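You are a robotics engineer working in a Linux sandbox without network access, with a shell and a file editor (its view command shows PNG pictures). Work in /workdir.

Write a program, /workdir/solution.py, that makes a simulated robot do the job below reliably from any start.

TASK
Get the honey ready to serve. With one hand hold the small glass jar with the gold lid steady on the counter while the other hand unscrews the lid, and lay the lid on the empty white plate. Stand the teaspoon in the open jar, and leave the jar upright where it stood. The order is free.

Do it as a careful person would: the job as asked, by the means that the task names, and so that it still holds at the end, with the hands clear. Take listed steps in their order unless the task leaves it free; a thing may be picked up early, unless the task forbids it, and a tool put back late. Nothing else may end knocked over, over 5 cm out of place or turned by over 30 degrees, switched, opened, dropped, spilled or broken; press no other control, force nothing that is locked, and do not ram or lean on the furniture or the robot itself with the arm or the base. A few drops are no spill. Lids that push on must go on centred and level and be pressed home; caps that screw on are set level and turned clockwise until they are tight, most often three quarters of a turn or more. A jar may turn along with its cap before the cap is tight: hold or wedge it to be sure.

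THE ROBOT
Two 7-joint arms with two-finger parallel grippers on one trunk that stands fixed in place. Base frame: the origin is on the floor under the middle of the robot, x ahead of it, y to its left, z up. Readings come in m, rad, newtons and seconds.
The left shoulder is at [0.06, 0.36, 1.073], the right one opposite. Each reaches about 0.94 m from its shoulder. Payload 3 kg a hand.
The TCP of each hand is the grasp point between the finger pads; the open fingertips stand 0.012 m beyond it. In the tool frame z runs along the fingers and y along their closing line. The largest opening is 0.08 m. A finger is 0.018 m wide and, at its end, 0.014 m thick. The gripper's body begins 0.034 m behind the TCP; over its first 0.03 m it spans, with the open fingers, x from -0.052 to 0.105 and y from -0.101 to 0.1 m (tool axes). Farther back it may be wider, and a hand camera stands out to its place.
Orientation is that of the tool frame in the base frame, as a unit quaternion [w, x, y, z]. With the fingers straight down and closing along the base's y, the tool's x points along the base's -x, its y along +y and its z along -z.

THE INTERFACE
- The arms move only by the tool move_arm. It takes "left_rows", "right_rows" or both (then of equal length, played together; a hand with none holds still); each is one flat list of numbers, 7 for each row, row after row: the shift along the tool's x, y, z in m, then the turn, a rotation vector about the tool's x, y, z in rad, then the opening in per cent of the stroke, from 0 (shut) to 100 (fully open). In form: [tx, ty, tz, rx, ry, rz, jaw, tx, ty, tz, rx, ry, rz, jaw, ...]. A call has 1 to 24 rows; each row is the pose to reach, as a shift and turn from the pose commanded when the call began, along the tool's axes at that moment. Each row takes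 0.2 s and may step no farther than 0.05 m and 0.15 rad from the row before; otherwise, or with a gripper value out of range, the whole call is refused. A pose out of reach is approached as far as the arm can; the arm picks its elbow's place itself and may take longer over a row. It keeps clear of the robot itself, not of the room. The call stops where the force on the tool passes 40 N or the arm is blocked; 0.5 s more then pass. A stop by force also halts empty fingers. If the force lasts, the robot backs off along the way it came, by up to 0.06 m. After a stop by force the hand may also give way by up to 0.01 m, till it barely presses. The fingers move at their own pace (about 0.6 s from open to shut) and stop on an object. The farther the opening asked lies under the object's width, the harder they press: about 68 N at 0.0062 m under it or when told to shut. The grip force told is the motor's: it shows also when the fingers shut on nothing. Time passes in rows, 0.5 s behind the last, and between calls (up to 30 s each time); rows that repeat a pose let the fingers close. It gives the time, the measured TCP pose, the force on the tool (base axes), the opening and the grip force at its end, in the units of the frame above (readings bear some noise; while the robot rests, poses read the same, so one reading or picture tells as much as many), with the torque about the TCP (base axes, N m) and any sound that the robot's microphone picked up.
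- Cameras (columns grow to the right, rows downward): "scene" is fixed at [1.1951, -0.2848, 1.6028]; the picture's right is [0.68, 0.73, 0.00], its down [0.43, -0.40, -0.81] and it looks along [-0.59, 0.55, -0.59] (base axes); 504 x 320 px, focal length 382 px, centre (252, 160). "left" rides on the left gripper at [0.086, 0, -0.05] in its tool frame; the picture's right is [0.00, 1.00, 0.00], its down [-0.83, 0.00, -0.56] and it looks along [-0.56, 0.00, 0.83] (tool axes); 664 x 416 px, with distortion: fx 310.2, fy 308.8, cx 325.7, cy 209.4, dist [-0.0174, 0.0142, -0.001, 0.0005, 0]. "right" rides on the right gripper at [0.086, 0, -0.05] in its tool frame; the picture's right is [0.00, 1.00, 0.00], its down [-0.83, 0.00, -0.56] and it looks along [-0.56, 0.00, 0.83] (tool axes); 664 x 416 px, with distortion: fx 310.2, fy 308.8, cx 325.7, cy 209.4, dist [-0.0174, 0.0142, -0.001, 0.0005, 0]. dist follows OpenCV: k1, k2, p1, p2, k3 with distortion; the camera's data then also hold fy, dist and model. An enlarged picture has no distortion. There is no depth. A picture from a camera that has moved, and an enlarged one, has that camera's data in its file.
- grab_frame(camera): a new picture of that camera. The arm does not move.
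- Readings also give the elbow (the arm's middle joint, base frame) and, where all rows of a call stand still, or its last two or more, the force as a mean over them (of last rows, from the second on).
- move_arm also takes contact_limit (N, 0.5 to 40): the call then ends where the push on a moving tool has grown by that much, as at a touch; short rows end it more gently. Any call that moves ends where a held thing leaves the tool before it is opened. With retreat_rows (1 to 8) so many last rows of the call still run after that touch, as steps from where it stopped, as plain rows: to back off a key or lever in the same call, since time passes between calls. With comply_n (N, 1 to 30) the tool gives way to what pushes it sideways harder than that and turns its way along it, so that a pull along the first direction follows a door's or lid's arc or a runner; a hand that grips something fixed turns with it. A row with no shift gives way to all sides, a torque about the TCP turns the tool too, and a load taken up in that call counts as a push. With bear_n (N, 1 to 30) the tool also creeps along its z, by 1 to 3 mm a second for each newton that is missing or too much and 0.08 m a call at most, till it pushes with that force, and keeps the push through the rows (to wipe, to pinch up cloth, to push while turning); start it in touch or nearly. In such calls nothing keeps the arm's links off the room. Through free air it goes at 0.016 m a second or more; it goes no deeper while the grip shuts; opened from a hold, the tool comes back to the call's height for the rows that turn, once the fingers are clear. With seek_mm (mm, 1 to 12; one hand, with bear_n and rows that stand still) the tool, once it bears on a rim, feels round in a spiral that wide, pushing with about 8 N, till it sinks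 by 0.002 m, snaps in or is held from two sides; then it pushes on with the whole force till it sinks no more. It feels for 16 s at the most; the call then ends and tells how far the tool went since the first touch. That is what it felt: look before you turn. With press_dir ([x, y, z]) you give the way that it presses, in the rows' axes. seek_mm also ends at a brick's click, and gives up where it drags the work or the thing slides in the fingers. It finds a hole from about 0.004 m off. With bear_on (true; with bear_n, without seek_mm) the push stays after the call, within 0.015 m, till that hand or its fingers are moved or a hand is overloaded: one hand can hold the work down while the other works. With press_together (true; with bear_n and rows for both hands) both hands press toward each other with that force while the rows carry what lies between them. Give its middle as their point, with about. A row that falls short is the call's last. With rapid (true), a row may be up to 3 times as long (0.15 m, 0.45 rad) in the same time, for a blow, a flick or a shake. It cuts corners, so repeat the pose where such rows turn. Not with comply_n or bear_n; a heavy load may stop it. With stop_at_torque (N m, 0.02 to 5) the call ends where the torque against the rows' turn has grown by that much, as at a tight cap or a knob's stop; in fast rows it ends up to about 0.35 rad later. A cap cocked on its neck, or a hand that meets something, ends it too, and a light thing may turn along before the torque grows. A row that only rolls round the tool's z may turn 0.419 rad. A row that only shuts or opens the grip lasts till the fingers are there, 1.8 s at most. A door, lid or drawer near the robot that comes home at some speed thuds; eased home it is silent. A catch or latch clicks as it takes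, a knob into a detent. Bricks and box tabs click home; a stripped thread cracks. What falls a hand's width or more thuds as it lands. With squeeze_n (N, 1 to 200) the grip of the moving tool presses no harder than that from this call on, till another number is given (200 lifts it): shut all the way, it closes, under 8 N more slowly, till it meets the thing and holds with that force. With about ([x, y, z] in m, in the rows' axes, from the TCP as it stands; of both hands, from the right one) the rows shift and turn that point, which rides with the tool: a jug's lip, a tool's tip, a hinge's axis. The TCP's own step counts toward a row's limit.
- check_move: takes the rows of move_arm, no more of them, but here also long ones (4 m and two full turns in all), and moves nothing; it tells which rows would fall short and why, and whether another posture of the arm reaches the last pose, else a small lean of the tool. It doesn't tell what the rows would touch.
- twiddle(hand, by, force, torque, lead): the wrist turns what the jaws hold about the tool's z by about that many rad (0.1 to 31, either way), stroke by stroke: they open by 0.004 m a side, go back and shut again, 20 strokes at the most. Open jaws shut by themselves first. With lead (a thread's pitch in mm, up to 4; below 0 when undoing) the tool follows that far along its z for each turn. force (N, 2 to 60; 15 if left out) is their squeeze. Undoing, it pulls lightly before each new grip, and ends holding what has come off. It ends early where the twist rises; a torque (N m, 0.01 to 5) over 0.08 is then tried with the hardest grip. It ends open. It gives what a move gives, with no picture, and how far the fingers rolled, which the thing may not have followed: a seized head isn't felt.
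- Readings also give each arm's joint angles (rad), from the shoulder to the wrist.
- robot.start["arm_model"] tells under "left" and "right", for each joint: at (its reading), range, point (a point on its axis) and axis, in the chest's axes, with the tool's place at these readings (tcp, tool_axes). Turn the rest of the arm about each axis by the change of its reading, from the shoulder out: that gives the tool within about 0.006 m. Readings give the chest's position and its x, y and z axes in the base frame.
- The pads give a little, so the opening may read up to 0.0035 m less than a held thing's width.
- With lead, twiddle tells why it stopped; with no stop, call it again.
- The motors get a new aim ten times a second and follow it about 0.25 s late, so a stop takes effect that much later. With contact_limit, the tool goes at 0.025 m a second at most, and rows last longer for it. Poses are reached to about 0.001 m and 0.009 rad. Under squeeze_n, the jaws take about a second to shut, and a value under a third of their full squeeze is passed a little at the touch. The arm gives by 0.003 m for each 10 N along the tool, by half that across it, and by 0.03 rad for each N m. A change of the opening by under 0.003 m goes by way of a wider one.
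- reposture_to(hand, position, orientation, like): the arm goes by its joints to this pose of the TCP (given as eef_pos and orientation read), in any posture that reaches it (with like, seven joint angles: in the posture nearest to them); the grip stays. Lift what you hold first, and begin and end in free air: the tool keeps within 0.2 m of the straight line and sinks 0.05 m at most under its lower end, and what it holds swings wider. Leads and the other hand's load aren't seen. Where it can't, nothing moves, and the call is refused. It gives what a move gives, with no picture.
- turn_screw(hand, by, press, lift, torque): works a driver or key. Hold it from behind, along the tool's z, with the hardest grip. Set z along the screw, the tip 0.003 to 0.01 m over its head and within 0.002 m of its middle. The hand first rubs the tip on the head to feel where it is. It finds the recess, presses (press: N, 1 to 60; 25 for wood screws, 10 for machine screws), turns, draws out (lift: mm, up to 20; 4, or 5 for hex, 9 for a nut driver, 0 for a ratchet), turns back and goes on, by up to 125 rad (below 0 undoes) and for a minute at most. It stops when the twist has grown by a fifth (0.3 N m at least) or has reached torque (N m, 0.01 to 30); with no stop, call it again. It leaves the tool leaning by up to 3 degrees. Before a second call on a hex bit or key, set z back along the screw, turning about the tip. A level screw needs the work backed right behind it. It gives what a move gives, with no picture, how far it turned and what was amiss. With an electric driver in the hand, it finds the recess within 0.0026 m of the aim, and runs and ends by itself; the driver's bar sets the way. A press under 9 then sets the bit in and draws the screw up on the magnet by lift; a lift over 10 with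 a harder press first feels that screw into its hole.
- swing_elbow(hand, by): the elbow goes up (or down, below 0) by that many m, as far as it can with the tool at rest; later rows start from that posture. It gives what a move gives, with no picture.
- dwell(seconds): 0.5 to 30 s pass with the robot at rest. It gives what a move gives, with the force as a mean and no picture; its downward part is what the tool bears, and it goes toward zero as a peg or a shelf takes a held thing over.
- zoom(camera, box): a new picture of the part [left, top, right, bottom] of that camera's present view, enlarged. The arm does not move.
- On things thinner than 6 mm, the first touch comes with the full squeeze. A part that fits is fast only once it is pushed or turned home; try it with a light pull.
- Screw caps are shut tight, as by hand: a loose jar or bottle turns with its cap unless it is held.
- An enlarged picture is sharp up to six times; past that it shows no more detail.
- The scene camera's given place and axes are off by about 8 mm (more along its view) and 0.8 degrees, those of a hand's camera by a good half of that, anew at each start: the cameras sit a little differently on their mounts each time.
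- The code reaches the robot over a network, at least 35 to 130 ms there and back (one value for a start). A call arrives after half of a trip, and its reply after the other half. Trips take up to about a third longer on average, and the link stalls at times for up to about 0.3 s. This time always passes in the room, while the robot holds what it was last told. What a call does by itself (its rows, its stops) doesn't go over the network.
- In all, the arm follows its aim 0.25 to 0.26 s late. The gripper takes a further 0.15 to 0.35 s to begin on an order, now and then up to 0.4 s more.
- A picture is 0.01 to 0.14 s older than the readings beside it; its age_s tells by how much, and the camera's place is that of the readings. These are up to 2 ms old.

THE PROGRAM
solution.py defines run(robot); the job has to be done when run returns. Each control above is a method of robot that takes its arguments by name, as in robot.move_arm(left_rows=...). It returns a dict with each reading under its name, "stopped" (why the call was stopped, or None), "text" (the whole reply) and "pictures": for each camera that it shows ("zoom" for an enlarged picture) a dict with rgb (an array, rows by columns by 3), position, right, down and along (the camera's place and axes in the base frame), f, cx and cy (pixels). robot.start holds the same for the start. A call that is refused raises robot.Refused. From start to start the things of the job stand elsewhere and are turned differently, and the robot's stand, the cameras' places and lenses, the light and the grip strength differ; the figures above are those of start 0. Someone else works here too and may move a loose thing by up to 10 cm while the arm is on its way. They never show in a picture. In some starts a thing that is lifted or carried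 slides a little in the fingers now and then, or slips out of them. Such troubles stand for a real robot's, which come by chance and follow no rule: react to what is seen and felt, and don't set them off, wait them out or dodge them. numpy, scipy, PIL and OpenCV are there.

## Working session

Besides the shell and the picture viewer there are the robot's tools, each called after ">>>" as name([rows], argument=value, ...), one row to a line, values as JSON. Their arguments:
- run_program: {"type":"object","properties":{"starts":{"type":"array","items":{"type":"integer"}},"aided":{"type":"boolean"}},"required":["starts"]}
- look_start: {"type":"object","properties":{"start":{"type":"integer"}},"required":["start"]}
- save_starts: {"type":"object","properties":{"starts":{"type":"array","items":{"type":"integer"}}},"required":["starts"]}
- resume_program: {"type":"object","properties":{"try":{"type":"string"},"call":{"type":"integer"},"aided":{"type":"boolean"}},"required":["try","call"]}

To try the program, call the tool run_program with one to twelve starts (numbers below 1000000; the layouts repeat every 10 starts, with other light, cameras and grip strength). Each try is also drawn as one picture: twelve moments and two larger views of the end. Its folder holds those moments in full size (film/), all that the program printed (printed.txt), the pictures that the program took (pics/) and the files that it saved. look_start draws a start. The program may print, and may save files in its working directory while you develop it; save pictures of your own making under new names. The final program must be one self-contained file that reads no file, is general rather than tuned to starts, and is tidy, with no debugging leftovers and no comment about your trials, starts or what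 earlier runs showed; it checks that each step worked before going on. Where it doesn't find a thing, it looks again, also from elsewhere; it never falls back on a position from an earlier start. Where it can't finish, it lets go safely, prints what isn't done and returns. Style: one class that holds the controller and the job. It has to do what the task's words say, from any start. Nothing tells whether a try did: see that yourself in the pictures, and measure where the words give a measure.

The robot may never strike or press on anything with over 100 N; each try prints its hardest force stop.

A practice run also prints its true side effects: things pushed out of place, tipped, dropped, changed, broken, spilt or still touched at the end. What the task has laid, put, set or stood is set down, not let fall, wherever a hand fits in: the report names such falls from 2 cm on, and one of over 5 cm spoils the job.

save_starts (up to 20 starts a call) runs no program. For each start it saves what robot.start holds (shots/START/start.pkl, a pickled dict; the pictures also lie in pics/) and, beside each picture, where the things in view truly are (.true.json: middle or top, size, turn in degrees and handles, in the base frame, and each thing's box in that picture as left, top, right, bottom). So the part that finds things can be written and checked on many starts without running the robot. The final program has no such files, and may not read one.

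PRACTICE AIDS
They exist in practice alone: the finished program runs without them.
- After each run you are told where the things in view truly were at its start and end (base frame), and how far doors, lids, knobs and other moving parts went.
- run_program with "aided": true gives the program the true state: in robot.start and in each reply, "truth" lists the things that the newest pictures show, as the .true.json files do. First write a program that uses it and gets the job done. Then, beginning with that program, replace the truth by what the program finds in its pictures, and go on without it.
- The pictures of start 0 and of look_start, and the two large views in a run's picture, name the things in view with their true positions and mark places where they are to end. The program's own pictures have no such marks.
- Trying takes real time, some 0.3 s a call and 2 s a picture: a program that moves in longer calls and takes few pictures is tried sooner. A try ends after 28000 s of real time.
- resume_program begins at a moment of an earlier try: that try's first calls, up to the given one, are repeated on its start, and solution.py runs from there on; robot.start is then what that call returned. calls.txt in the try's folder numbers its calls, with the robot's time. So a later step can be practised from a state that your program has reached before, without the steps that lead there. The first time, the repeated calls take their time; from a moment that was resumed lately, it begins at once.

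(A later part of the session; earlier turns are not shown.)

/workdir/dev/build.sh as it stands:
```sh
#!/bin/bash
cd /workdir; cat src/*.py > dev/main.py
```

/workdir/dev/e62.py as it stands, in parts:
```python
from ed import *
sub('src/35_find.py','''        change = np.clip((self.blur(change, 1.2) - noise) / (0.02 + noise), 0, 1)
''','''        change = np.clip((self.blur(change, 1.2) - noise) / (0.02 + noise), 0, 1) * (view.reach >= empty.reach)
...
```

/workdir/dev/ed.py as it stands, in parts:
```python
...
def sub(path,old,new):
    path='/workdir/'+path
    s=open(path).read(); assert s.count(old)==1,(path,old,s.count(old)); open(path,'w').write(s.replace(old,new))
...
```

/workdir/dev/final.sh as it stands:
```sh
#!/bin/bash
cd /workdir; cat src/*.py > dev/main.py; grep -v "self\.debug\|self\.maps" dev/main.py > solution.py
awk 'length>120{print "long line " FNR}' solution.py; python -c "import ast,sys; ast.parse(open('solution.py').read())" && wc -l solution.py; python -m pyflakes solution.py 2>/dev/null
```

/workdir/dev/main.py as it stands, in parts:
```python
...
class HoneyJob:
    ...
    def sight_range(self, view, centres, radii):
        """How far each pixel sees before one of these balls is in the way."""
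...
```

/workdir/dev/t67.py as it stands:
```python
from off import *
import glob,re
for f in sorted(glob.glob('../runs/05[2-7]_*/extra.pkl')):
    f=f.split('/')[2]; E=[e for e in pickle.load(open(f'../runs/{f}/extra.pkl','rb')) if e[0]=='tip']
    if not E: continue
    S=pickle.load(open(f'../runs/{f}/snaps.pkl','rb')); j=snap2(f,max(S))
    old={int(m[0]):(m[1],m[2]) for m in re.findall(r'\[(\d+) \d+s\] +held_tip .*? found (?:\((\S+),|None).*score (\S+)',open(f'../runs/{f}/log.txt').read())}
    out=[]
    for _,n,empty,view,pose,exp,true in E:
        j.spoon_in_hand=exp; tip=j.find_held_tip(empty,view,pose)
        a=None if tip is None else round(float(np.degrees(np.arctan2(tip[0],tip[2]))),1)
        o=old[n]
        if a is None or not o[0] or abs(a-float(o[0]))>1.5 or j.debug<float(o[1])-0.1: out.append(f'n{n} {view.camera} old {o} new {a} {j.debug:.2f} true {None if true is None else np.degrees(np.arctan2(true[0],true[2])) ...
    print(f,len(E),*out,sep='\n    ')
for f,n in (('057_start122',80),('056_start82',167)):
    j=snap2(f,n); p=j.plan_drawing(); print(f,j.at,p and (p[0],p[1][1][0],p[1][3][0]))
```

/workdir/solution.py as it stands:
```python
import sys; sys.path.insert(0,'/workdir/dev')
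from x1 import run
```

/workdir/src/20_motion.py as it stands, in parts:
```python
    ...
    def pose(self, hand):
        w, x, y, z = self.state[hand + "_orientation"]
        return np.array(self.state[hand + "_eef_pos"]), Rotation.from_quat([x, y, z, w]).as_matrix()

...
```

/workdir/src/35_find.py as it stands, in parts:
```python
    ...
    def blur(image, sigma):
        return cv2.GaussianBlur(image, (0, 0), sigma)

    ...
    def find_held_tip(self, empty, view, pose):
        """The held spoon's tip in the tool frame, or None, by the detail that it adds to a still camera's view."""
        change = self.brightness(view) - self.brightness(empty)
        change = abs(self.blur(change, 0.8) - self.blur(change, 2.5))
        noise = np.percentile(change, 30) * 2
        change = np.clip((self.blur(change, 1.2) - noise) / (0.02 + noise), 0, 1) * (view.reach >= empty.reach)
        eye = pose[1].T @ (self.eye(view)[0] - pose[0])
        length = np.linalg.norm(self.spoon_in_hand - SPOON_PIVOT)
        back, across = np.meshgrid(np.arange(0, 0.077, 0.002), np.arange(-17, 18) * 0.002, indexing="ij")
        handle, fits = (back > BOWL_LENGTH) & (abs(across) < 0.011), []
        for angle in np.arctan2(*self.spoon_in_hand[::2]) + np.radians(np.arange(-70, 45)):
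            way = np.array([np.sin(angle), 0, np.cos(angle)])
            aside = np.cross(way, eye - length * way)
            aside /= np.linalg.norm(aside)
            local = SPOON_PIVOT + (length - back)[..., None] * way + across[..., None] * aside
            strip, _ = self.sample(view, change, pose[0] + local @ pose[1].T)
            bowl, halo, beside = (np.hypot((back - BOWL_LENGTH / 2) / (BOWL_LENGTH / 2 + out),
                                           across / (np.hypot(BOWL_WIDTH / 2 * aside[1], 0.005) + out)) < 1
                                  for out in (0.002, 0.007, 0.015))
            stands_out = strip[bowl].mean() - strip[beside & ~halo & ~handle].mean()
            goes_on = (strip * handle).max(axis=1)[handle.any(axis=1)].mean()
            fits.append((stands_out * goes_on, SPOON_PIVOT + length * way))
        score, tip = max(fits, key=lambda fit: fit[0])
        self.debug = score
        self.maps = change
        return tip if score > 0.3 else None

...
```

```bash
cd /workdir/dev; cat ed.py; python - <<'E'
from ed import *
sub('35_find.py','''        change = np.clip((self.blur(change, 1.2) - noise) / (0.02 + noise), 0, 1) * (view.reach >= empty.reach)
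''','''        fingers = pose[0] - np.outer((0, 0.02, 0.04, 0.07), pose[1][:, 2])
        past_fingers = self.sight_range(view, fingers, np.array([0.015, 0.02, 0.035, 0.05])) > 5
        change = np.clip((self.blur(change, 1.2) - noise) / (0.02 + noise), 0, 1) * past_fingers
''')
E
sh build.sh; time python t67.py
```

```text
import re
def sub(path,old,new):
    path='/workdir/'+path
    s=open(path).read(); assert s.count(old)==1,(path,old,s.count(old)); open(path,'w').write(s.replace(old,new))
def replace_def(path,name,new):
    path='/workdir/'+path
    s=open(path).read()
    m=re.search(r'    def '+name+r'\(.*?(?=\n    def |\n    @|\n    # ---|\n\ndef |\Z)',s,re.S); assert m,name
    open(path,'w').write(s[:m.start()]+new.strip('\n')+'\n'+s[m.end():])
052_start41
    1
    n142 left old ('62.0', '0.88') new None 0.01 true 53.0
052_start43
    1
    n117 left old ('62.9', '0.82') new 38.7 0.33 true 55.0
052_start44
    1
    n119 left old ('77.4', '0.92') new 45.2 0.41 true 72.0
052_start45
    1
    n117 right old ('62.0', '0.95') new None 0.00 true 55.0
052_start46
    1
    n119 left old ('73.5', '0.99') new None 0.00 true 67.0
052_start47
    1
    n118 right old ('74.4', '0.97') new None 0.00 true 67.0
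052_start48
    1
    n162 right old ('59.0', '0.83') new None 0.03 true 56.0
052_start49
    1
    n162 right old ('62.0', '0.92') new None 0.00 true 54.0
052_start50
    1
    n121 right old ('62.9', '0.97') new None 0.00 true 56.0
053_start53
    2
    n167 left old ('43.6', '0.46') new 36.8 0.35 true 40.0
    n170 left old ('46.3', '0.74') new 17.6 0.35 true 40.0
053_start54
    1
    n191 left old ('60.0', '0.74') new None 0.05 true 55.0
053_start55
    1
    n133 left old ('61.0', '0.66') new None 0.01 true 55.0
053_start56
    1
    n140 left old ('77.4', '0.98') new None 0.01 true 73.0
053_start57
    1
    n264 left old ('46.2', '0.96') new None 0.00 true 40.0
053_start59
    1
    n176 right old ('62.9', '0.76') new None 0.02 true 55.0
053_start60
    1
    n198 right old ('61.0', '0.95') new None 0.03 true 54.0
055_start72
    10
    n81 scene old ('41.5', '0.66') new None 0.01 true 37.0
    n97 scene old ('44.3', '0.77') new None 0.04 true 36.0
    n113 scene old ('45.0', '0.77') new None 0.01 true 38.0
    n129 scene old ('44.8', '0.74') new None 0.06 true 38.0
    n145 scene old ('48.5', '0.75') new None 0.02 true 41.0
    n159 scene old ('51.1', '0.71') new None 0.00 true 43.0
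    n202 scene old ('43.4', '0.66') new None 0.04 true 36.0
    n218 scene old ('51.9', '0.72') new None 0.03 true 42.0
    n260 scene old ('43.4', '0.61') new None 0.07 true 35.0
    n274 scene old ('44.2', '0.71') new None 0.01 true 36.0
055_start82
    13
    n80 scene old ('41.5', '0.59') new None 0.04 true 35.0
    n96 scene old ('41.4', '0.79') new None 0.04 true 32.0
    n112 scene old ('41.3', '0.56') new None 0.07 true 34.0
    n128 scene old ('43.2', '0.75') new None 0.04 true 34.0
    n144 scene old ('43.0', '0.58') new None 0.00 true 33.0
    n160 scene old ('50.6', '0.63') new None 0.05 true 27.0
    n174 scene old ('46.3', '0.51') new None -0.00 true 28.0
    n190 scene old ('49.0', '0.36') new None 0.00 true 21.0
    n232 scene old ('42.4', '0.62') new None 0.00 true 33.0
    n248 scene old ('51.0', '0.63') new None 0.01 true 22.0
    n290 scene old ('46.3', '0.64') new None 0.02 true 35.0
    n304 scene old ('45.0', '0.65') new None 0.00 true 37.0
    n319 scene old ('46.8', '0.83') new None 0.03 true 37.0
055_start92
    11
    n81 scene old ('42.4', '0.66') new None 0.04 true 38.0
    n96 scene old ('40.4', '0.70') new None 0.01 true 35.0
    n142 scene old ('43.4', '0.64') new None 0.01 true 36.0
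    n158 scene old ('45.2', '0.65') new None -0.00 true 36.0
    n174 scene old ('48.8', '0.75') new None 0.02 true 37.0
    n188 scene old ('45.6', '0.58') new None 0.03 true 37.0
    n204 scene old ('47.3', '0.76') new None 0.01 true 37.0
    n218 scene old ('47.0', '0.62') new None 0.01 true 38.0
    n234 scene old ('50.5', '0.77') new None 0.01 true 40.0
    n248 scene old ('50.1', '0.72') new None 0.05 true 40.0
    n372 right old ('62.0', '0.88') new None 0.02 true 55.0
056_start112
    20
    n83 scene old ('41.5', '0.77') new None 0.03 true 33.0
    n122 scene old ('77.5', '0.75') new None -0.00 true 37.0
    n180 scene old ('36.7', '0.79') new None 0.00 true 38.0
    n195 scene old ('38.7', '0.78') new None 0.06 true 37.0
    n210 scene old ('37.8', '0.78') new None 0.00 true 38.0
    n225 scene old ('38.8', '0.83') new None 0.02 true 38.0
    n241 scene old ('37.9', '0.79') new None -0.00 true 37.0
    n257 scene old ('37.0', '0.82') new None -0.00 true 38.0
    n301 scene old ('35.7', '0.86') new None 0.00 true 38.0
    n342 scene old ('33.8', '0.82') new None 0.02 true 37.0
    n382 scene old ('38.6', '0.83') new None 0.01 true 37.0
    n422 scene old ('33.8', '0.82') new None 0.02 true 38.0
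    n462 scene old ('38.6', '0.85') new None 0.02 true 38.0
    n498 scene old ('39.5', '0.81') new None 0.01 true 37.0
    n561 scene old ('39.5', '0.85') new None 0.02 true 37.0
    n601 scene old ('36.7', '0.83') new None 0.02 true 38.0
    n641 scene old ('35.7', '0.78') new None 0.01 true 37.0
    n702 scene old ('37.6', '0.85') new None 0.00 true 37.0
    n789 scene old ('36.7', '0.83') new None 0.01 true 36.0
    n830 scene old ('34.7', '0.81') new None 0.02 true 38.0
056_start62
    9
    n191 scene old ('38.6', '0.83') new None 0.04 true 37.0
    n207 scene old ('41.5', '0.72') new None 0.03 true 37.0
    n223 scene old ('39.5', '0.79') new None 0.01 true 37.0
    n239 scene old ('38.6', '0.76') new None 0.02 true 36.0
    n255 scene old ('39.6', '0.72') new None -0.00 true 37.0
    n270 scene old ('39.6', '0.83') new None 0.03 true 37.0
    n284 scene old ('39.6', '0.77') new None 0.03 true 37.0
    n300 scene old ('38.6', '0.83') new None 0.02 true 37.0
    n468 right old ('59.0', '0.97') new None 0.01 true 56.0
056_start72
    14
    n81 scene old ('41.5', '0.61') new None 0.01 true 37.0
    n97 scene old ('41.4', '0.81') new None 0.01 true 35.0
    n113 scene old ('49.0', '0.73') new None 0.03 true 41.0
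    n129 scene old ('53.5', '0.72') new None 0.00 true 47.0
    n145 scene old ('56.9', '0.69') new None 0.03 true 48.0
    n160 scene old ('65.0', '0.72') new None 0.03 true 54.0
    n174 scene old ('63.2', '0.60') new None 0.00 true 55.0
    n189 scene old ('66.4', '0.69') new None 0.08 true 56.0
    n205 scene old ('104.3', '0.62') new None 0.07 true 58.0
    n267 scene old ('44.3', '0.73') new None 0.03 true 36.0
    n281 scene old ('49.0', '0.72') new None 0.05 true 42.0
    n296 scene old ('52.5', '0.77') new None 0.03 true 42.0
    n310 scene old ('52.0', '0.67') new None -0.00 true 45.0
    n450 right old ('62.0', '0.96') new None 0.01 true 55.0
056_start82
    4
    n82 scene old ('42.4', '0.61') new None 0.03 true 35.0
    n98 scene old ('47.1', '0.63') new None 0.04 true 33.0
    n114 scene old ('46.8', '0.63') new None -0.00 true 33.0
    n128 scene old ('46.6', '0.71') new None -0.00 true 33.0
057_start112
    15
    n350 scene old ('44.3', '0.78') new None 0.02 true 37.0
    n366 scene old ('43.2', '0.77') new None -0.00 true 35.0
    n383 scene old ('43.1', '0.78') new None 0.00 true 35.0
    n400 scene old ('80.0', '0.73') new None 0.01 true 38.0
    n453 scene old ('46.3', '0.72') new None 0.00 true 34.0
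    n469 scene old ('45.0', '0.73') new None -0.00 true 35.0
    n511 scene old ('47.2', '0.72') new None 0.01 true 35.0
    n527 scene old ('46.9', '0.75') new None -0.00 true 37.0
    n543 scene old ('45.7', '0.70') new None -0.00 true 34.0
    n583 scene old ('43.4', '0.73') new None -0.00 true 35.0
    n599 scene old ('44.2', '0.74') new None -0.00 true 33.0
    n640 scene old ('42.4', '0.68') new None 0.01 true 33.0
    n657 scene old ('42.3', '0.65') new None -0.00 true 30.0
    n674 scene old ('48.0', '0.74') new None -0.00 true 26.0
    n691 scene old ('43.8', '0.69') new None -0.00 true 24.0
057_start82
    20
    n82 scene old ('43.4', '0.57') new None 0.04 true 37.0
    n99 scene old ('43.2', '0.71') new None 0.03 true 36.0
    n116 scene old ('45.0', '0.67') new None 0.05 true 37.0
    n133 scene old ('48.7', '0.65') new None 0.02 true 33.0
    n151 scene old ('51.2', '0.67') new None 0.02 true 32.0
    n167 scene old ('48.9', '0.47') new None 0.01 true 29.0
    n183 scene old ('49.5', '0.53') new None -0.00 true 27.0
    n200 scene old ('50.1', '0.48') new None 0.03 true 23.0
    n217 scene old ('54.5', '0.63') new None 0.04 true 21.0
    n232 scene old ('53.0', '0.40') new None -0.00 true 12.0
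    n249 scene old ('55.4', '0.45') new None 0.05 true 2.0
    n266 scene old ('62.6', '0.42') new None 0.08 true 1.0
    n283 scene old ('67.7', '0.54') new None 0.01 true -14.0
    n384 scene old ('81.4', '0.84') new None 0.07 true 36.0
    n416 scene old ('74.5', '0.69') new None 0.01 true 37.0
    n462 scene old ('74.5', '0.69') new None 0.01 true 31.0
    n528 scene old ('81.4', '0.82') new None 0.09 true 24.0
    n642 scene old ('81.4', '0.79') new None 0.05 true 34.0
    n672 scene old ('39.5', '0.73') new None 0.08 true 36.0
    n689 scene old ('38.6', '0.73') new None 0.04 true 37.0
057_start122 {'jar': array([ 0.6811, -0.2404]), 'plate': array([1.112, 0.196]), 'spoon': array([  0.9476,   0.1392, 229.    ])} ('left', array([0.9161, 0.103 , 0.9485]), array([0.8479, 0.0613, 0.9485]))
056_start82 {'jar': array([0.7306, 0.121 ]), 'plate': array([1.07 , 0.198]), 'spoon': array([ 0.9489,  0.0943, 86.    ])} NoneTraceback (most recent call last):
  File "<stdin>", line 2, in <module>
  File "/workdir/dev/ed.py", line 4, in sub
    s=open(path).read(); assert s.count(old)==1,(path,old,s.count(old)); open(path,'w').write(s.replace(old,new))
      ~~~~^^^^^^
FileNotFoundError: [Errno 2] No such file or directory: '/workdir/35_find.py'

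real	0m6.255s
user	0m6.269s
sys	0m0.196s
```

```bash
cd /workdir/dev; python - <<'E'
from ed import *
sub('src/35_find.py','''        change = np.clip((self.blur(change, 1.2) - noise) / (0.02 + noise), 0, 1) * (view.reach >= empty.reach)
''','''        fingers = pose[0] - np.outer((0, 0.02, 0.04, 0.07), pose[1][:, 2])
        past_fingers = self.sight_range(view, fingers, np.array([0.015, 0.02, 0.035, 0.05])) > 5
        change = np.clip((self.blur(change, 1.2) - noise) / (0.02 + noise), 0, 1) * past_fingers
''')
E
sh build.sh; time python t67.py
```

```text
052_start41
    1
052_start43
    1
052_start44
    1
052_start45
    1
052_start46
    1
052_start47
    1
052_start48
    1
052_start49
    1
052_start50
    1
053_start53
    2
053_start54
    1
053_start55
    1
053_start56
    1
053_start57
    1
053_start59
    1
053_start60
    1
055_start72
    10
055_start82
    13
055_start92
    11
056_start112
    20
    n122 scene old ('77.5', '0.75') new 40.5 0.65 true 37.0
056_start62
    9
056_start72
    14
    n205 scene old ('104.3', '0.62') new 67.5 0.60 true 58.0
056_start82
    4
057_start112
    15
    n400 scene old ('80.0', '0.73') new 52.6 0.72 true 38.0
057_start82
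    20
    n384 scene old ('81.4', '0.84') new 45.3 0.75 true 36.0
    n416 scene old ('74.5', '0.69') new 45.3 0.45 true 37.0
    n462 scene old ('74.5', '0.69') new 42.4 0.62 true 31.0
    n528 scene old ('81.4', '0.82') new 31.9 0.77 true 24.0
    n642 scene old ('81.4', '0.79') new 47.2 0.44 true 34.0
057_start122 {'jar': array([ 0.6811, -0.2404]), 'plate': array([1.112, 0.196]), 'spoon': array([  0.9476,   0.1392, 229.    ])} ('left', array([0.9161, 0.103 , 0.9485]), array([0.8479, 0.0613, 0.9485]))
056_start82 {'jar': array([0.7306, 0.121 ]), 'plate': array([1.07 , 0.198]), 'spoon': array([ 0.9489,  0.0943, 86.    ])} None
real	0m6.292s
user	0m6.360s
sys	0m0.188s
```

```bash
cd /workdir; printf "import sys; sys.path.insert(0,'/workdir/dev')\nfrom harness import run\n" > solution.py
```

```text
(no output)
```

>>> run_program(starts=[122,132,142,131], aided=true)

```text
start 122: the program ran to its end; ended at 864 s after 501 calls; force stops 0; side effects: none; picture: runs/059_start122/film.png
truly, at the start (base frame, m): honey jar middle [0.844, 0.137, 0.973], turned -74.0 degrees; side plate middle [1.112, 0.196, 0.935], turned 111.0 degrees; teaspoon middle [0.677, -0.071, 0.932], turned -54.0 degrees; honey jar top [0.844, 0.137, 0.929], turned -74.0 degrees; lid middle [0.844, 0.137, 1.017], turned -74.0 degrees
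truly, at the end (base frame, m): honey jar middle [0.844, 0.136, 0.973], turned -76.0 degrees; side plate middle [1.082, 0.196, 0.935], turned 95.0 degrees; teaspoon middle [0.848, 0.14, 0.991], turned -96.0 degrees; honey jar top [0.844, 0.136, 0.929], turned -76.0 degrees
truly, parts that move: middle unit top drawer slides from 0 (shut) to 480 (open) mm: 0 at the start, 0 to 0 on the way, 0 at the end; middle unit second drawer slides from 0 (shut) to 480 (open) mm: 0 at the start, 0 to 0 on the way, 0 at the end
Setback: the spoon has slipped out of the left hand
Setback: the spoon has slipped out of the left hand
Setback: the left hand has met something: stopped in row 4 (left hand): the force on the tool changed by as much as was asked; the commanded pose now lies on the row's line, as far along as the tool got
The honey is ready to serve.
calls 501 cpu 52 TRUE lid-plate 0.020 h 0.013 tilt 0 | spoon-jar 0.006 h 0.066 | jar tilt 0

start 132: the program ran to its end; ended at 684 s after 407 calls; force stops 0; side effects: none; picture: runs/059_start132/film.png
truly, at the start (base frame, m): honey jar middle [0.844, 0.137, 0.973], turned -74.0 degrees; side plate middle [1.112, 0.196, 0.935], turned 111.0 degrees; teaspoon middle [0.677, -0.071, 0.932], turned -54.0 degrees; honey jar top [0.844, 0.137, 0.929], turned -74.0 degrees; lid middle [0.844, 0.137, 1.017], turned -74.0 degrees
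truly, at the end (base frame, m): honey jar middle [0.844, 0.138, 0.973], turned -74.0 degrees; side plate middle [1.088, 0.2, 0.935], turned 112.0 degrees; teaspoon middle [0.84, 0.151, 0.996], turned -83.0 degrees; honey jar top [0.844, 0.138, 0.929], turned -74.0 degrees
The honey is ready to serve.
calls 407 cpu 40 TRUE lid-plate 0.001 h 0.013 tilt 0 | spoon-jar 0.014 h 0.071 | jar tilt 0

start 142: the program ran to its end; ended at 1214 s after 668 calls; force stops 0; side effects: none; picture: runs/059_start142/film.png
truly, at the start (base frame, m): honey jar middle [0.844, 0.137, 0.973], turned -74.0 degrees; side plate middle [1.112, 0.196, 0.935], turned 111.0 degrees; teaspoon middle [0.677, -0.071, 0.932], turned -54.0 degrees; honey jar top [0.844, 0.137, 0.929], turned -74.0 degrees; lid middle [0.844, 0.137, 1.017], turned -74.0 degrees
truly, at the end (base frame, m): honey jar middle [0.845, 0.137, 0.973], turned -75.0 degrees; side plate middle [1.086, 0.198, 0.935], turned 112.0 degrees; teaspoon middle [0.848, 0.121, 0.998], turned 91.0 degrees; honey jar top [0.845, 0.137, 0.929], turned -75.0 degrees
truly, parts that move: middle unit top drawer slides from 0 (shut) to 480 (open) mm: 0 at the start, 0 to 0 on the way, 0 at the end; middle unit second drawer slides from 0 (shut) to 480 (open) mm: 0 at the start, 0 to 0 on the way, 0 at the end
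Setback: the spoon has slipped out of the left hand
Setback: the spoon has turned too far in the fingers
Setback: the spoon has slipped out of the left hand
Setback: the spoon has slipped out of the left hand
Setback: the spoon has slipped out of the left hand
Setback: the fingers have not found the spoon's handle
Setback: the spoon has slipped out of the left hand
Setback: the fingers have not found the spoon's handle
Setback: the spoon has slipped out of the left hand
The honey is ready to serve.
calls 668 cpu 87 TRUE lid-plate 0.001 h 0.013 tilt 0 | spoon-jar 0.016 h 0.073 | jar tilt 0

start 131: the program ran to its end; ended at 360 s after 198 calls; force stops 0; side effects: none; picture: runs/059_start131/film.png
truly, at the start (base frame, m): honey jar middle [0.809, 0.253, 0.973], turned 37.0 degrees; side plate middle [0.624, 0.606, 0.935], turned 6.0 degrees; teaspoon middle [0.568, -0.114, 0.932], turned -130.0 degrees; honey jar top [0.809, 0.253, 0.929], turned 37.0 degrees; lid middle [0.809, 0.253, 1.017], turned 37.0 degrees
truly, at the end (base frame, m): honey jar middle [0.811, 0.251, 0.973], turned 39.0 degrees; side plate middle [0.624, 0.606, 0.935], turned 5.0 degrees; teaspoon middle [0.81, 0.247, 0.991], turned 63.0 degrees; honey jar top [0.811, 0.251, 0.929], turned 39.0 degrees; lid middle [0.625, 0.608, 0.938], turned 44.0 degrees
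The honey is ready to serve.
calls 198 cpu 29 TRUE lid-plate 0.002 h 0.013 tilt 0 | spoon-jar 0.004 h 0.066 | jar tilt 0
```

View /workdir/runs/059_start132/film.png

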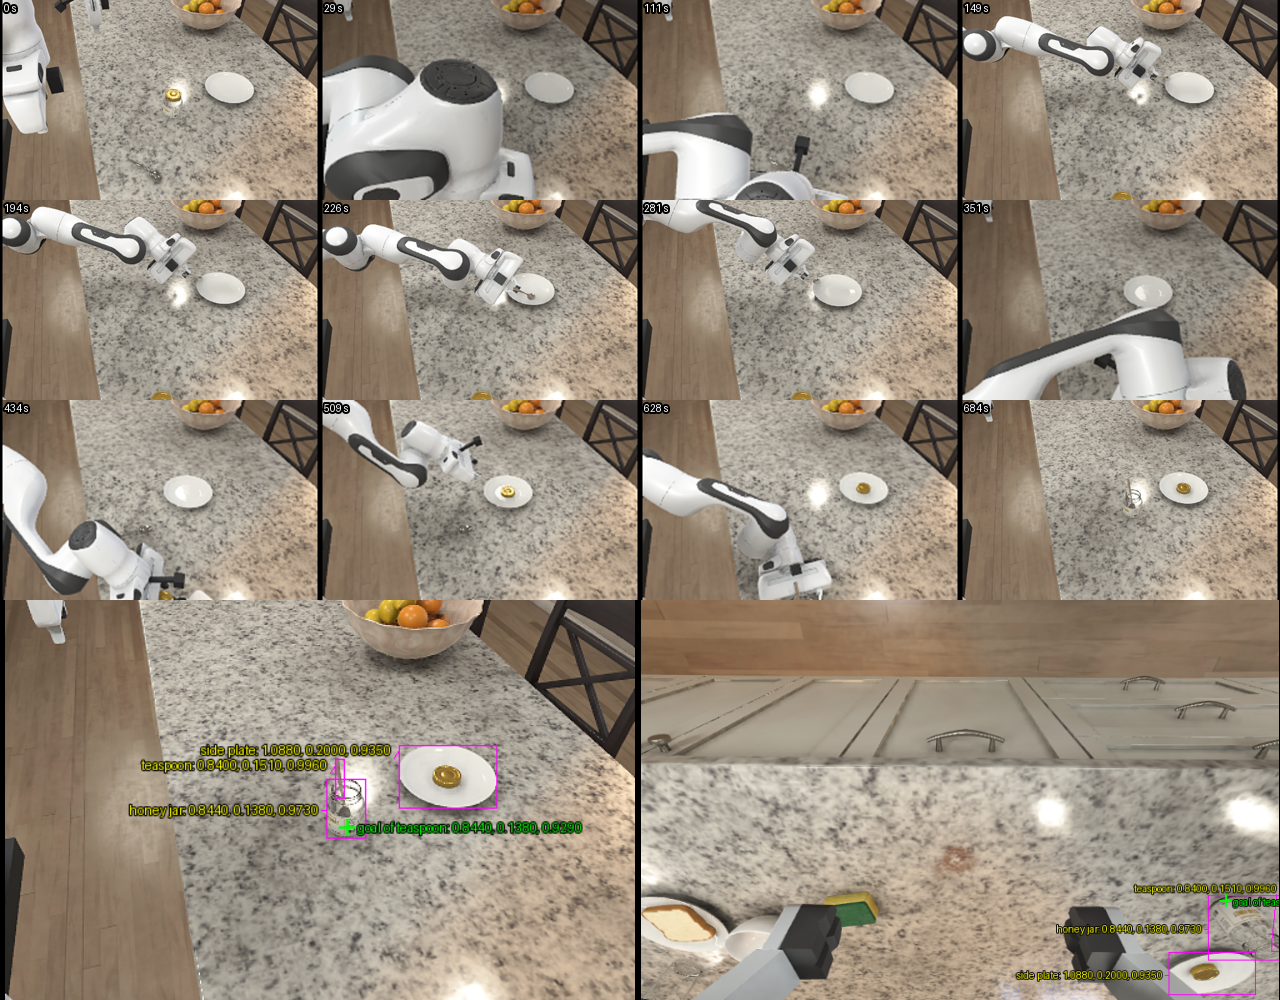

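```bash
cd /workdir; cp -r src old/src_059; sh dev/final.sh; cp solution.py old/solution_060.py; grep -n "SETBACK\|==" runs/059_start122/log.txt | cut -c1-150 | head -80
```

```text
1619 solution.py
5:[0 0s] == survey [] 
6:[9 5s] == tour [] 
23:[38 41s] == fetch_spoon [] 
24:[38 41s] == carry_jar [] 
25:[38 41s] == take_jar ['right', np.int64(60)] 
49:[55 110s] == locate [] ['jar']
53:[59 114s] == fetch_spoon [] 
54:[59 114s] == pick_spoon ['left', (44, True, 0)] 
69:[72 143s] == swing_plate [] 
82:[80 157s] SETBACK swing_plate the spoon has slipped out of the left hand
83:[80 157s] == recover [] 
88:[84 164s] == locate [] ['spoon']
92:[88 169s] == fetch_spoon [] 
93:[88 169s] == pick_spoon ['left', (44, True, -55)] 
109:[101 203s] == locate [] ['spoon']
112:[104 206s] == fetch_spoon [] 
113:[104 206s] == pick_spoon ['left', (44, True, 0)] 
125:[114 228s] == swing_plate [] 
129:[115 231s] SETBACK swing_plate the spoon has slipped out of the left hand
130:[115 231s] == recover [] 
133:[117 234s] == locate [] ['spoon']
136:[120 238s] == fetch_spoon [] 
137:[120 238s] == pick_spoon ['left', (44, True, 0)] 
148:[130 261s] == swing_plate [] 
171:[147 282s] == swing_plate [] 
196:[165 306s] == swing_plate [] 
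219:[182 329s] == swing_plate [] 
245:[200 354s] == swing_plate [] 
269:[217 378s] == swing_plate [] 
293:[234 400s] == swing_plate [] 
314:[250 422s] == swing_plate [] 
338:[267 445s] == swing_plate [] 
362:[284 467s] == put_away [] 
380:[294 494s] == locate [] ['spoon']
383:[297 496s] == open_jar [] 
386:[299 503s] == take_jar ['right', np.int64(120)] 
401:[316 530s] == unscrew ['left', np.float64(300.0), np.float64(335.0)] 
457:[357 617s] == lay_lid [] 
474:[368 636s] == release_jar [] 
478:[371 642s] == locate [] ['lid', 'jar']
481:[374 644s] == locate [] ['lid']
484:[377 647s] == push_plate_back [] 
502:[391 675s] == locate [] ['plate', 'lid']
504:[394 676s] == locate [] ['lid']
507:[397 680s] == fetch_spoon [] 
508:[397 680s] == pick_spoon ['right', (25, True, 0)] 
523:[411 709s] == stand_spoon [] 
532:[415 716s] == post_watcher ['left', np.int64(105)] 
536:[418 722s] == aim_spoon ['right', np.int64(105)] 
552:[430 743s] == locate [] ['spoon']
553:[430 743s] == found_at_jar ['spoon'] 
562:[439 754s] == return_jar [] 
563:[439 754s] == carry_jar [] 
566:[441 759s] == take_jar ['left', np.int64(-90)] 
580:[452 778s] SETBACK carry_jar the left hand has met something: stopped in row 4 (left hand): the force on the tool changed by as much as was asked;
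581:[452 778s] SETBACK return_jar the left hand has met something: stopped in row 4 (left hand): the force on the tool changed by as much as was asked
582:[452 778s] == recover [] 
588:[457 786s] == locate [] ['jar', 'plate']
594:[463 795s] == locate [] ['plate']
596:[466 797s] == return_jar [] 
597:[466 797s] == carry_jar [] 
600:[468 802s] == take_jar ['left', np.int64(-75)] 
623:[484 843s] == locate [] ['jar']
628:[489 851s] == inspect [] 
629:[489 851s] == locate [] ['jar', 'plate', 'lid']
632:[492 853s] == locate [] ['plate', 'lid']
634:[495 855s] == locate [] ['lid']
637:[498 858s] == wind_up [] 
638:[498 858s] == recover [] 
```

>>> run_program(starts=[200,201,202,203,204,205,206,207,208,209])

```text
start 200: the program ran to its end; ended at 966 s after 630 calls; force stops 0; side effects: teaspoon on the floor; picture: runs/060_start200/film.png
truly, at the start (base frame, m): honey jar middle [0.588, 0.189, 0.973], turned 48.0 degrees; side plate middle [0.951, 0.407, 0.935], turned -27.0 degrees; teaspoon middle [0.651, 0.026, 0.932], turned 31.0 degrees; honey jar top [0.588, 0.189, 0.929], turned 48.0 degrees; lid middle [0.588, 0.189, 1.017], turned 48.0 degrees
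truly, at the end (base frame, m): honey jar middle [0.588, 0.19, 0.973], turned 48.0 degrees; side plate middle [0.947, 0.416, 0.935], turned -26.0 degrees; teaspoon middle [0.324, -0.546, 0.007], turned 93.0 degrees; honey jar top [0.588, 0.19, 0.929], turned 48.0 degrees
truly, parts that move: middle unit top drawer slides from 0 (shut) to 480 (open) mm: 0 at the start, 0 to 0 on the way, 0 at the end
Setback: the spoon has slipped out of the left hand
Setback: the spoon has slipped out of the left hand
Setback: the fingers have not found the spoon's handle
Setback: the fingers have not found the spoon's handle
Setback: the spoon is not to be seen
Setback: the spoon is not to be seen where it was
Setback: the spoon is not to be seen
Setback: the spoon is not to be seen
Setback: the spoon is not to be seen where it was
Setback: the spoon is not to be seen
Setback: the spoon is not to be seen
Setback: the spoon is not to be seen
Not done: standing the spoon in the jar; a last look at it all.

start 201: the program ran to its end; ended at 457 s after 247 calls; force stops 0; side effects: none; picture: runs/060_start201/film.png
truly, at the start (base frame, m): honey jar middle [0.809, 0.253, 0.973], turned 37.0 degrees; side plate middle [0.624, 0.606, 0.935], turned 6.0 degrees; teaspoon middle [0.568, -0.114, 0.932], turned -130.0 degrees; honey jar top [0.809, 0.253, 0.929], turned 37.0 degrees; lid middle [0.809, 0.253, 1.017], turned 37.0 degrees
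truly, at the end (base frame, m): honey jar middle [0.808, 0.252, 0.973], turned 43.0 degrees; side plate middle [0.624, 0.606, 0.935], turned 5.0 degrees; teaspoon middle [0.812, 0.236, 0.998], turned 101.0 degrees; lid middle [0.624, 0.606, 0.938], turned -177.0 degrees
Setback: the spoon has slipped out of the right hand
Setback: the spoon has slipped out of the right hand
Setback: the jar is not to be seen where it was
The honey is ready to serve.

start 202: the program ran to its end; ended at 1178 s after 657 calls; force stops 0; side effects: none; picture: runs/060_start202/film.png
truly, at the start (base frame, m): honey jar middle [0.844, 0.137, 0.973], turned -74.0 degrees; side plate middle [1.112, 0.196, 0.935], turned 111.0 degrees; teaspoon middle [0.677, -0.071, 0.932], turned -54.0 degrees; honey jar top [0.844, 0.137, 0.929], turned -74.0 degrees; lid middle [0.844, 0.137, 1.017], turned -74.0 degrees
truly, at the end (base frame, m): honey jar middle [0.843, 0.138, 0.973], turned -74.0 degrees; side plate middle [1.082, 0.196, 0.935], turned 86.0 degrees; teaspoon middle [0.842, 0.141, 0.991], turned -68.0 degrees; honey jar top [0.843, 0.138, 0.929], turned -74.0 degrees
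truly, parts that move: middle unit second drawer slides from 0 (shut) to 480 (open) mm: 0 at the start, 0 to 0 on the way, 0 at the end
Setback: the spoon has slipped out of the left hand
Setback: the spoon has slipped out of the left hand
Setback: the spoon has slipped out of the left hand
Setback: the spoon has slipped out of the left hand
Setback: the spoon has slipped out of the left hand
Setback: the spoon has slipped out of the left hand
Setback: the spoon has slipped out of the left hand
Setback: the spoon has slipped out of the left hand
Setback: the spoon has slipped out of the left hand
Setback: the left hand has met something: stopped in row 8 (left hand): the force on the tool changed by as much as was asked; the commanded pose now lies on the row's line, as far along as the tool got
Setback: the left hand has met something: stopped in row 15 (left hand): the force on the tool changed by as much as was asked; the commanded pose now lies on the row's line, as far along as the tool got
The honey is ready to serve.

start 203: the program ran to its end; ended at 346 s after 192 calls; force stops 0; side effects: none; picture: runs/060_start203/film.png
truly, at the start (base frame, m): honey jar middle [0.602, 0.001, 0.973], turned 156.0 degrees; side plate middle [0.8, 0.338, 0.935], turned 130.0 degrees; teaspoon middle [0.671, -0.314, 0.932], turned -96.0 degrees; honey jar top [0.602, 0.001, 0.929], turned 156.0 degrees; lid middle [0.602, 0.001, 1.017], turned 156.0 degrees; sponge middle [0.8, -0.58, 0.941]
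truly, at the end (base frame, m): honey jar middle [0.603, 0.003, 0.973], turned 155.0 degrees; side plate middle [0.8, 0.338, 0.935], turned 130.0 degrees; honey jar top [0.603, 0.003, 0.929], turned 155.0 degrees
Setback: the spoon has slipped out of the right hand
Setback: the fingers have not found the spoon's handle
Setback: the spoon has slipped out of the right hand
The honey is ready to serve.

start 204: the program ran to its end; ended at 334 s after 186 calls; force stops 1, the hardest at 40 N; side effects: none; picture: runs/060_start204/film.png
truly, at the start (base frame, m): honey jar middle [0.575, -0.026, 0.973], turned 122.0 degrees; side plate middle [0.888, 0.338, 0.935], turned -108.0 degrees; teaspoon middle [0.869, -0.034, 0.932], turned 19.0 degrees; honey jar top [0.575, -0.026, 0.929], turned 122.0 degrees; lid middle [0.575, -0.026, 1.017], turned 122.0 degrees
truly, at the end (base frame, m): honey jar middle [0.576, -0.026, 0.973], turned 122.0 degrees; side plate middle [0.888, 0.338, 0.935], turned -109.0 degrees; teaspoon middle [0.565, -0.019, 0.996], turned -47.0 degrees; honey jar top [0.576, -0.026, 0.929], turned 122.0 degrees
Setback: the fingers have not found the spoon's handle
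Setback: the fingers have not found the spoon's handle
The honey is ready to serve.

start 205: the program ran to its end; ended at 245 s after 143 calls; force stops 0; side effects: none; picture: runs/060_start205/film.png
truly, at the start (base frame, m): honey jar middle [0.611, 0.183, 0.973], turned 85.0 degrees; side plate middle [0.754, 0.49, 0.935], turned -42.0 degrees; teaspoon middle [0.589, -0.058, 0.932], turned -158.0 degrees; honey jar top [0.611, 0.183, 0.929], turned 85.0 degrees; lid middle [0.611, 0.183, 1.017], turned 85.0 degrees
truly, at the end (base frame, m): honey jar middle [0.611, 0.183, 0.973], turned 85.0 degrees; side plate middle [0.754, 0.49, 0.935], turned -42.0 degrees; teaspoon middle [0.604, 0.171, 0.997], turned 61.0 degrees; honey jar top [0.611, 0.183, 0.929], turned 85.0 degrees
truly, parts that move: middle unit top drawer slides from 0 (shut) to 480 (open) mm: 0 at the start, 0 to 0 on the way, 0 at the end
The honey is ready to serve.

start 206: the program ran to its end; ended at 259 s after 153 calls; force stops 0; side effects: none; picture: runs/060_start206/film.png
truly, at the start (base frame, m): honey jar middle [0.57, -0.165, 0.973], turned -2.0 degrees; side plate middle [0.635, 0.213, 0.935], turned -86.0 degrees; teaspoon middle [0.76, -0.077, 0.932], turned 127.0 degrees; honey jar top [0.57, -0.165, 0.929], turned -2.0 degrees; lid middle [0.57, -0.165, 1.017], turned -2.0 degrees
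truly, at the end (base frame, m): honey jar middle [0.571, -0.164, 0.973], turned -2.0 degrees; side plate middle [0.635, 0.213, 0.935], turned -86.0 degrees; teaspoon middle [0.56, -0.157, 0.996], turned -45.0 degrees; honey jar top [0.571, -0.164, 0.929], turned -2.0 degrees; lid middle [0.637, 0.218, 0.938], turned -34.0 degrees
The honey is ready to serve.

start 207: the program ran to its end; ended at 281 s after 163 calls; force stops 0; side effects: none; picture: runs/060_start207/film.png
truly, at the start (base frame, m): honey jar middle [0.615, 0.0, 0.973], turned 155.0 degrees; side plate middle [0.786, 0.384, 0.935], turned -151.0 degrees; teaspoon middle [0.801, -0.024, 0.932], turned -19.0 degrees; honey jar top [0.615, 0.0, 0.929], turned 155.0 degrees; lid middle [0.615, 0.0, 1.017], turned 155.0 degrees
truly, at the end (base frame, m): honey jar middle [0.615, 0.0, 0.973], turned 155.0 degrees; side plate middle [0.786, 0.384, 0.935], turned -151.0 degrees; teaspoon middle [0.607, 0.012, 0.996], turned -57.0 degrees; honey jar top [0.615, 0.0, 0.929], turned 155.0 degrees
truly, parts that move: middle unit top drawer slides from 0 (shut) to 480 (open) mm: 0 at the start, 0 to 0 on the way, 0 at the end
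Setback: the spoon has slipped out of the left hand
The honey is ready to serve.

start 208: the program ran to its end; ended at 251 s after 143 calls; force stops 0; side effects: none; picture: runs/060_start208/film.png
truly, at the start (base frame, m): honey jar middle [0.732, 0.244, 0.973], turned -15.0 degrees; side plate middle [0.479, 0.44, 0.935], turned 63.0 degrees; teaspoon middle [0.472, -0.275, 0.932], turned 116.0 degrees; honey jar top [0.732, 0.244, 0.929], turned -15.0 degrees; lid middle [0.732, 0.244, 1.017], turned -15.0 degrees
truly, at the end (base frame, m): honey jar middle [0.731, 0.245, 0.973], turned -15.0 degrees; side plate middle [0.479, 0.44, 0.935], turned 63.0 degrees; teaspoon middle [0.741, 0.255, 0.996], turned -136.0 degrees; honey jar top [0.731, 0.245, 0.929], turned -15.0 degrees; lid middle [0.479, 0.442, 0.938], turned -118.0 degrees
The honey is ready to serve.

start 209: the program ran to its end; ended at 387 s after 203 calls; force stops 0; side effects: none; picture: runs/060_start209/film.png
truly, at the start (base frame, m): honey jar middle [0.925, 0.08, 0.973], turned 115.0 degrees; side plate middle [0.871, 0.436, 0.935], turned 157.0 degrees; teaspoon middle [0.723, 0.094, 0.932], turned -73.0 degrees; honey jar top [0.925, 0.08, 0.929], turned 115.0 degrees
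truly, at the end (base frame, m): honey jar middle [0.925, 0.079, 0.973], turned 114.0 degrees; side plate middle [0.871, 0.436, 0.935], turned 157.0 degrees; teaspoon middle [0.922, 0.064, 0.997], turned 80.0 degrees; honey jar top [0.925, 0.079, 0.929], turned 114.0 degrees
truly, parts that move: middle unit top drawer slides from 0 (shut) to 480 (open) mm: 0 at the start, 0 to 0 on the way, 0 at the end
The honey is ready to serve.
```

```bash
cd /workdir; cat dev/endpics.py; python dev/endpics.py /tmp/end060.png runs/060_start*; ls runs/060_start200 runs/060_start200/film; cut -c1-220 runs/060_start200/calls.txt | sed -n 85,200p
```

```text
import sys,glob,json,os,cv2,numpy as np
# last view of the jar, zoom of the spoon check and last view of the lid of each run
rows=[]
for d in sys.argv[2:]:
    P=sorted(glob.glob(d+'/pics/*.png'),key=lambda p:int(os.path.basename(p).split('_')[0]))
    hand=[p for p in P if p.endswith(('left.png','right.png'))]
    def crop(p,s=110):
        im=cv2.imread(p); h,w=im.shape[:2]; return cv2.resize(im[h//2-s-20:h//2+s-20,w//2-s:w//2+s],(260,260),interpolation=cv2.INTER_CUBIC)
    a=crop(hand[-2],80); b=crop(hand[-1],130)
    cv2.putText(a,d.rstrip('/').split('start')[-1],(5,22),0,0.8,(0,255,255),2)
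    rows.append(np.hstack([a,b]))
while len(rows)%3: rows.append(rows[0]*0)
cv2.imwrite(sys.argv[1],np.vstack([np.hstack(rows[i:i+3]) for i in range(0,len(rows),3)]))
runs/060_start200:
calls.txt
film
film.png
pics
printed.txt
solution.py

runs/060_start200/film:
00_0s.png
01_28s.png
02_94s.png
03_135s.png
04_193s.png
05_291s.png
06_404s.png
07_577s.png
08_652s.png
09_756s.png
10_888s.png
11_966s.png
85 157.9 s move_arm
86 159.5 s move_arm
87 161.1 s move_arm
88 162.9 s move_arm
89 164.9 s move_arm
90 166.8 s reposture_to
91 169.3 s reposture_to
92 171.0 s reposture_to
93 172.8 s reposture_to
94 174.6 s reposture_to
95 175.6 s dwell
96 175.7 s grab_frame
97 177.6 s reposture_to
98 179.1 s reposture_to
99 180.7 s reposture_to
100 181.8 s dwell
101 181.8 s grab_frame
102 185.3 s reposture_to
103 186.4 s dwell
104 186.5 s grab_frame
105 189.2 s move_arm
106 192.8 s move_arm
107 196.2 s move_arm
108 199.2 s move_arm
109 200.6 s move_arm
110 202.0 s move_arm
111 203.8 s move_arm
112 205.1 s reposture_to
113 206.9 s move_arm
114 208.9 s move_arm
115 209.9 s reposture_to
116 211.0 s dwell
117 211.1 s grab_frame
118 214.9 s reposture_to
119 216.0 s dwell
120 216.1 s grab_frame
121 219.0 s move_arm
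122 222.7 s move_arm
123 225.6 s move_arm
124 228.6 s move_arm
125 230.0 s move_arm
126 231.4 s move_arm
127 233.2 s move_arm
128 235.6 s reposture_to
129 237.9 s move_arm
130 240.1 s move_arm
131 241.7 s reposture_to
132 242.7 s dwell
133 242.8 s grab_frame
134 242.9 s zoom
135 244.6 s reposture_to
136 245.7 s dwell
137 245.8 s grab_frame
138 247.9 s reposture_to
139 249.0 s dwell
140 249.1 s grab_frame
141 251.5 s reposture_to
142 252.6 s dwell
143 252.7 s grab_frame
144 255.6 s reposture_to
145 256.6 s dwell
146 256.7 s grab_frame
147 259.6 s reposture_to
148 261.0 s reposture_to
149 262.1 s dwell
150 262.2 s grab_frame
151 263.8 s reposture_to
152 265.0 s dwell
153 265.1 s grab_frame
154 267.4 s reposture_to
155 268.5 s dwell
156 268.6 s grab_frame
157 270.3 s reposture_to
158 271.4 s dwell
159 271.4 s grab_frame
160 273.6 s reposture_to
161 275.7 s reposture_to
162 277.4 s reposture_to
163 279.0 s reposture_to
164 280.1 s dwell
165 280.2 s grab_frame
166 282.1 s reposture_to
167 283.2 s dwell
168 283.2 s grab_frame
169 285.6 s reposture_to
170 286.7 s dwell
171 286.8 s grab_frame
172 288.6 s reposture_to
173 289.7 s dwell
174 289.8 s grab_frame
175 290.9 s dwell
176 291.0 s grab_frame
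177 291.3 s zoom
178 300.6 s reposture_to
179 302.7 s reposture_to
180 304.2 s reposture_to
181 305.8 s reposture_to
182 307.3 s reposture_to
183 308.4 s dwell
184 308.5 s grab_frame
185 311.3 s move_arm
186 313.9 s move_arm
187 317.4 s move_arm
188 320.5 s move_arm
189 322.3 s move_arm
190 324.3 s move_arm
191 325.9 s move_arm
192 327.9 s move_arm
193 329.5 s reposture_to
194 330.6 s dwell
195 330.7 s grab_frame
196 334.2 s reposture_to
197 335.3 s dwell
198 335.4 s grab_frame
199 338.0 s reposture_to
200 339.1 s dwell
```

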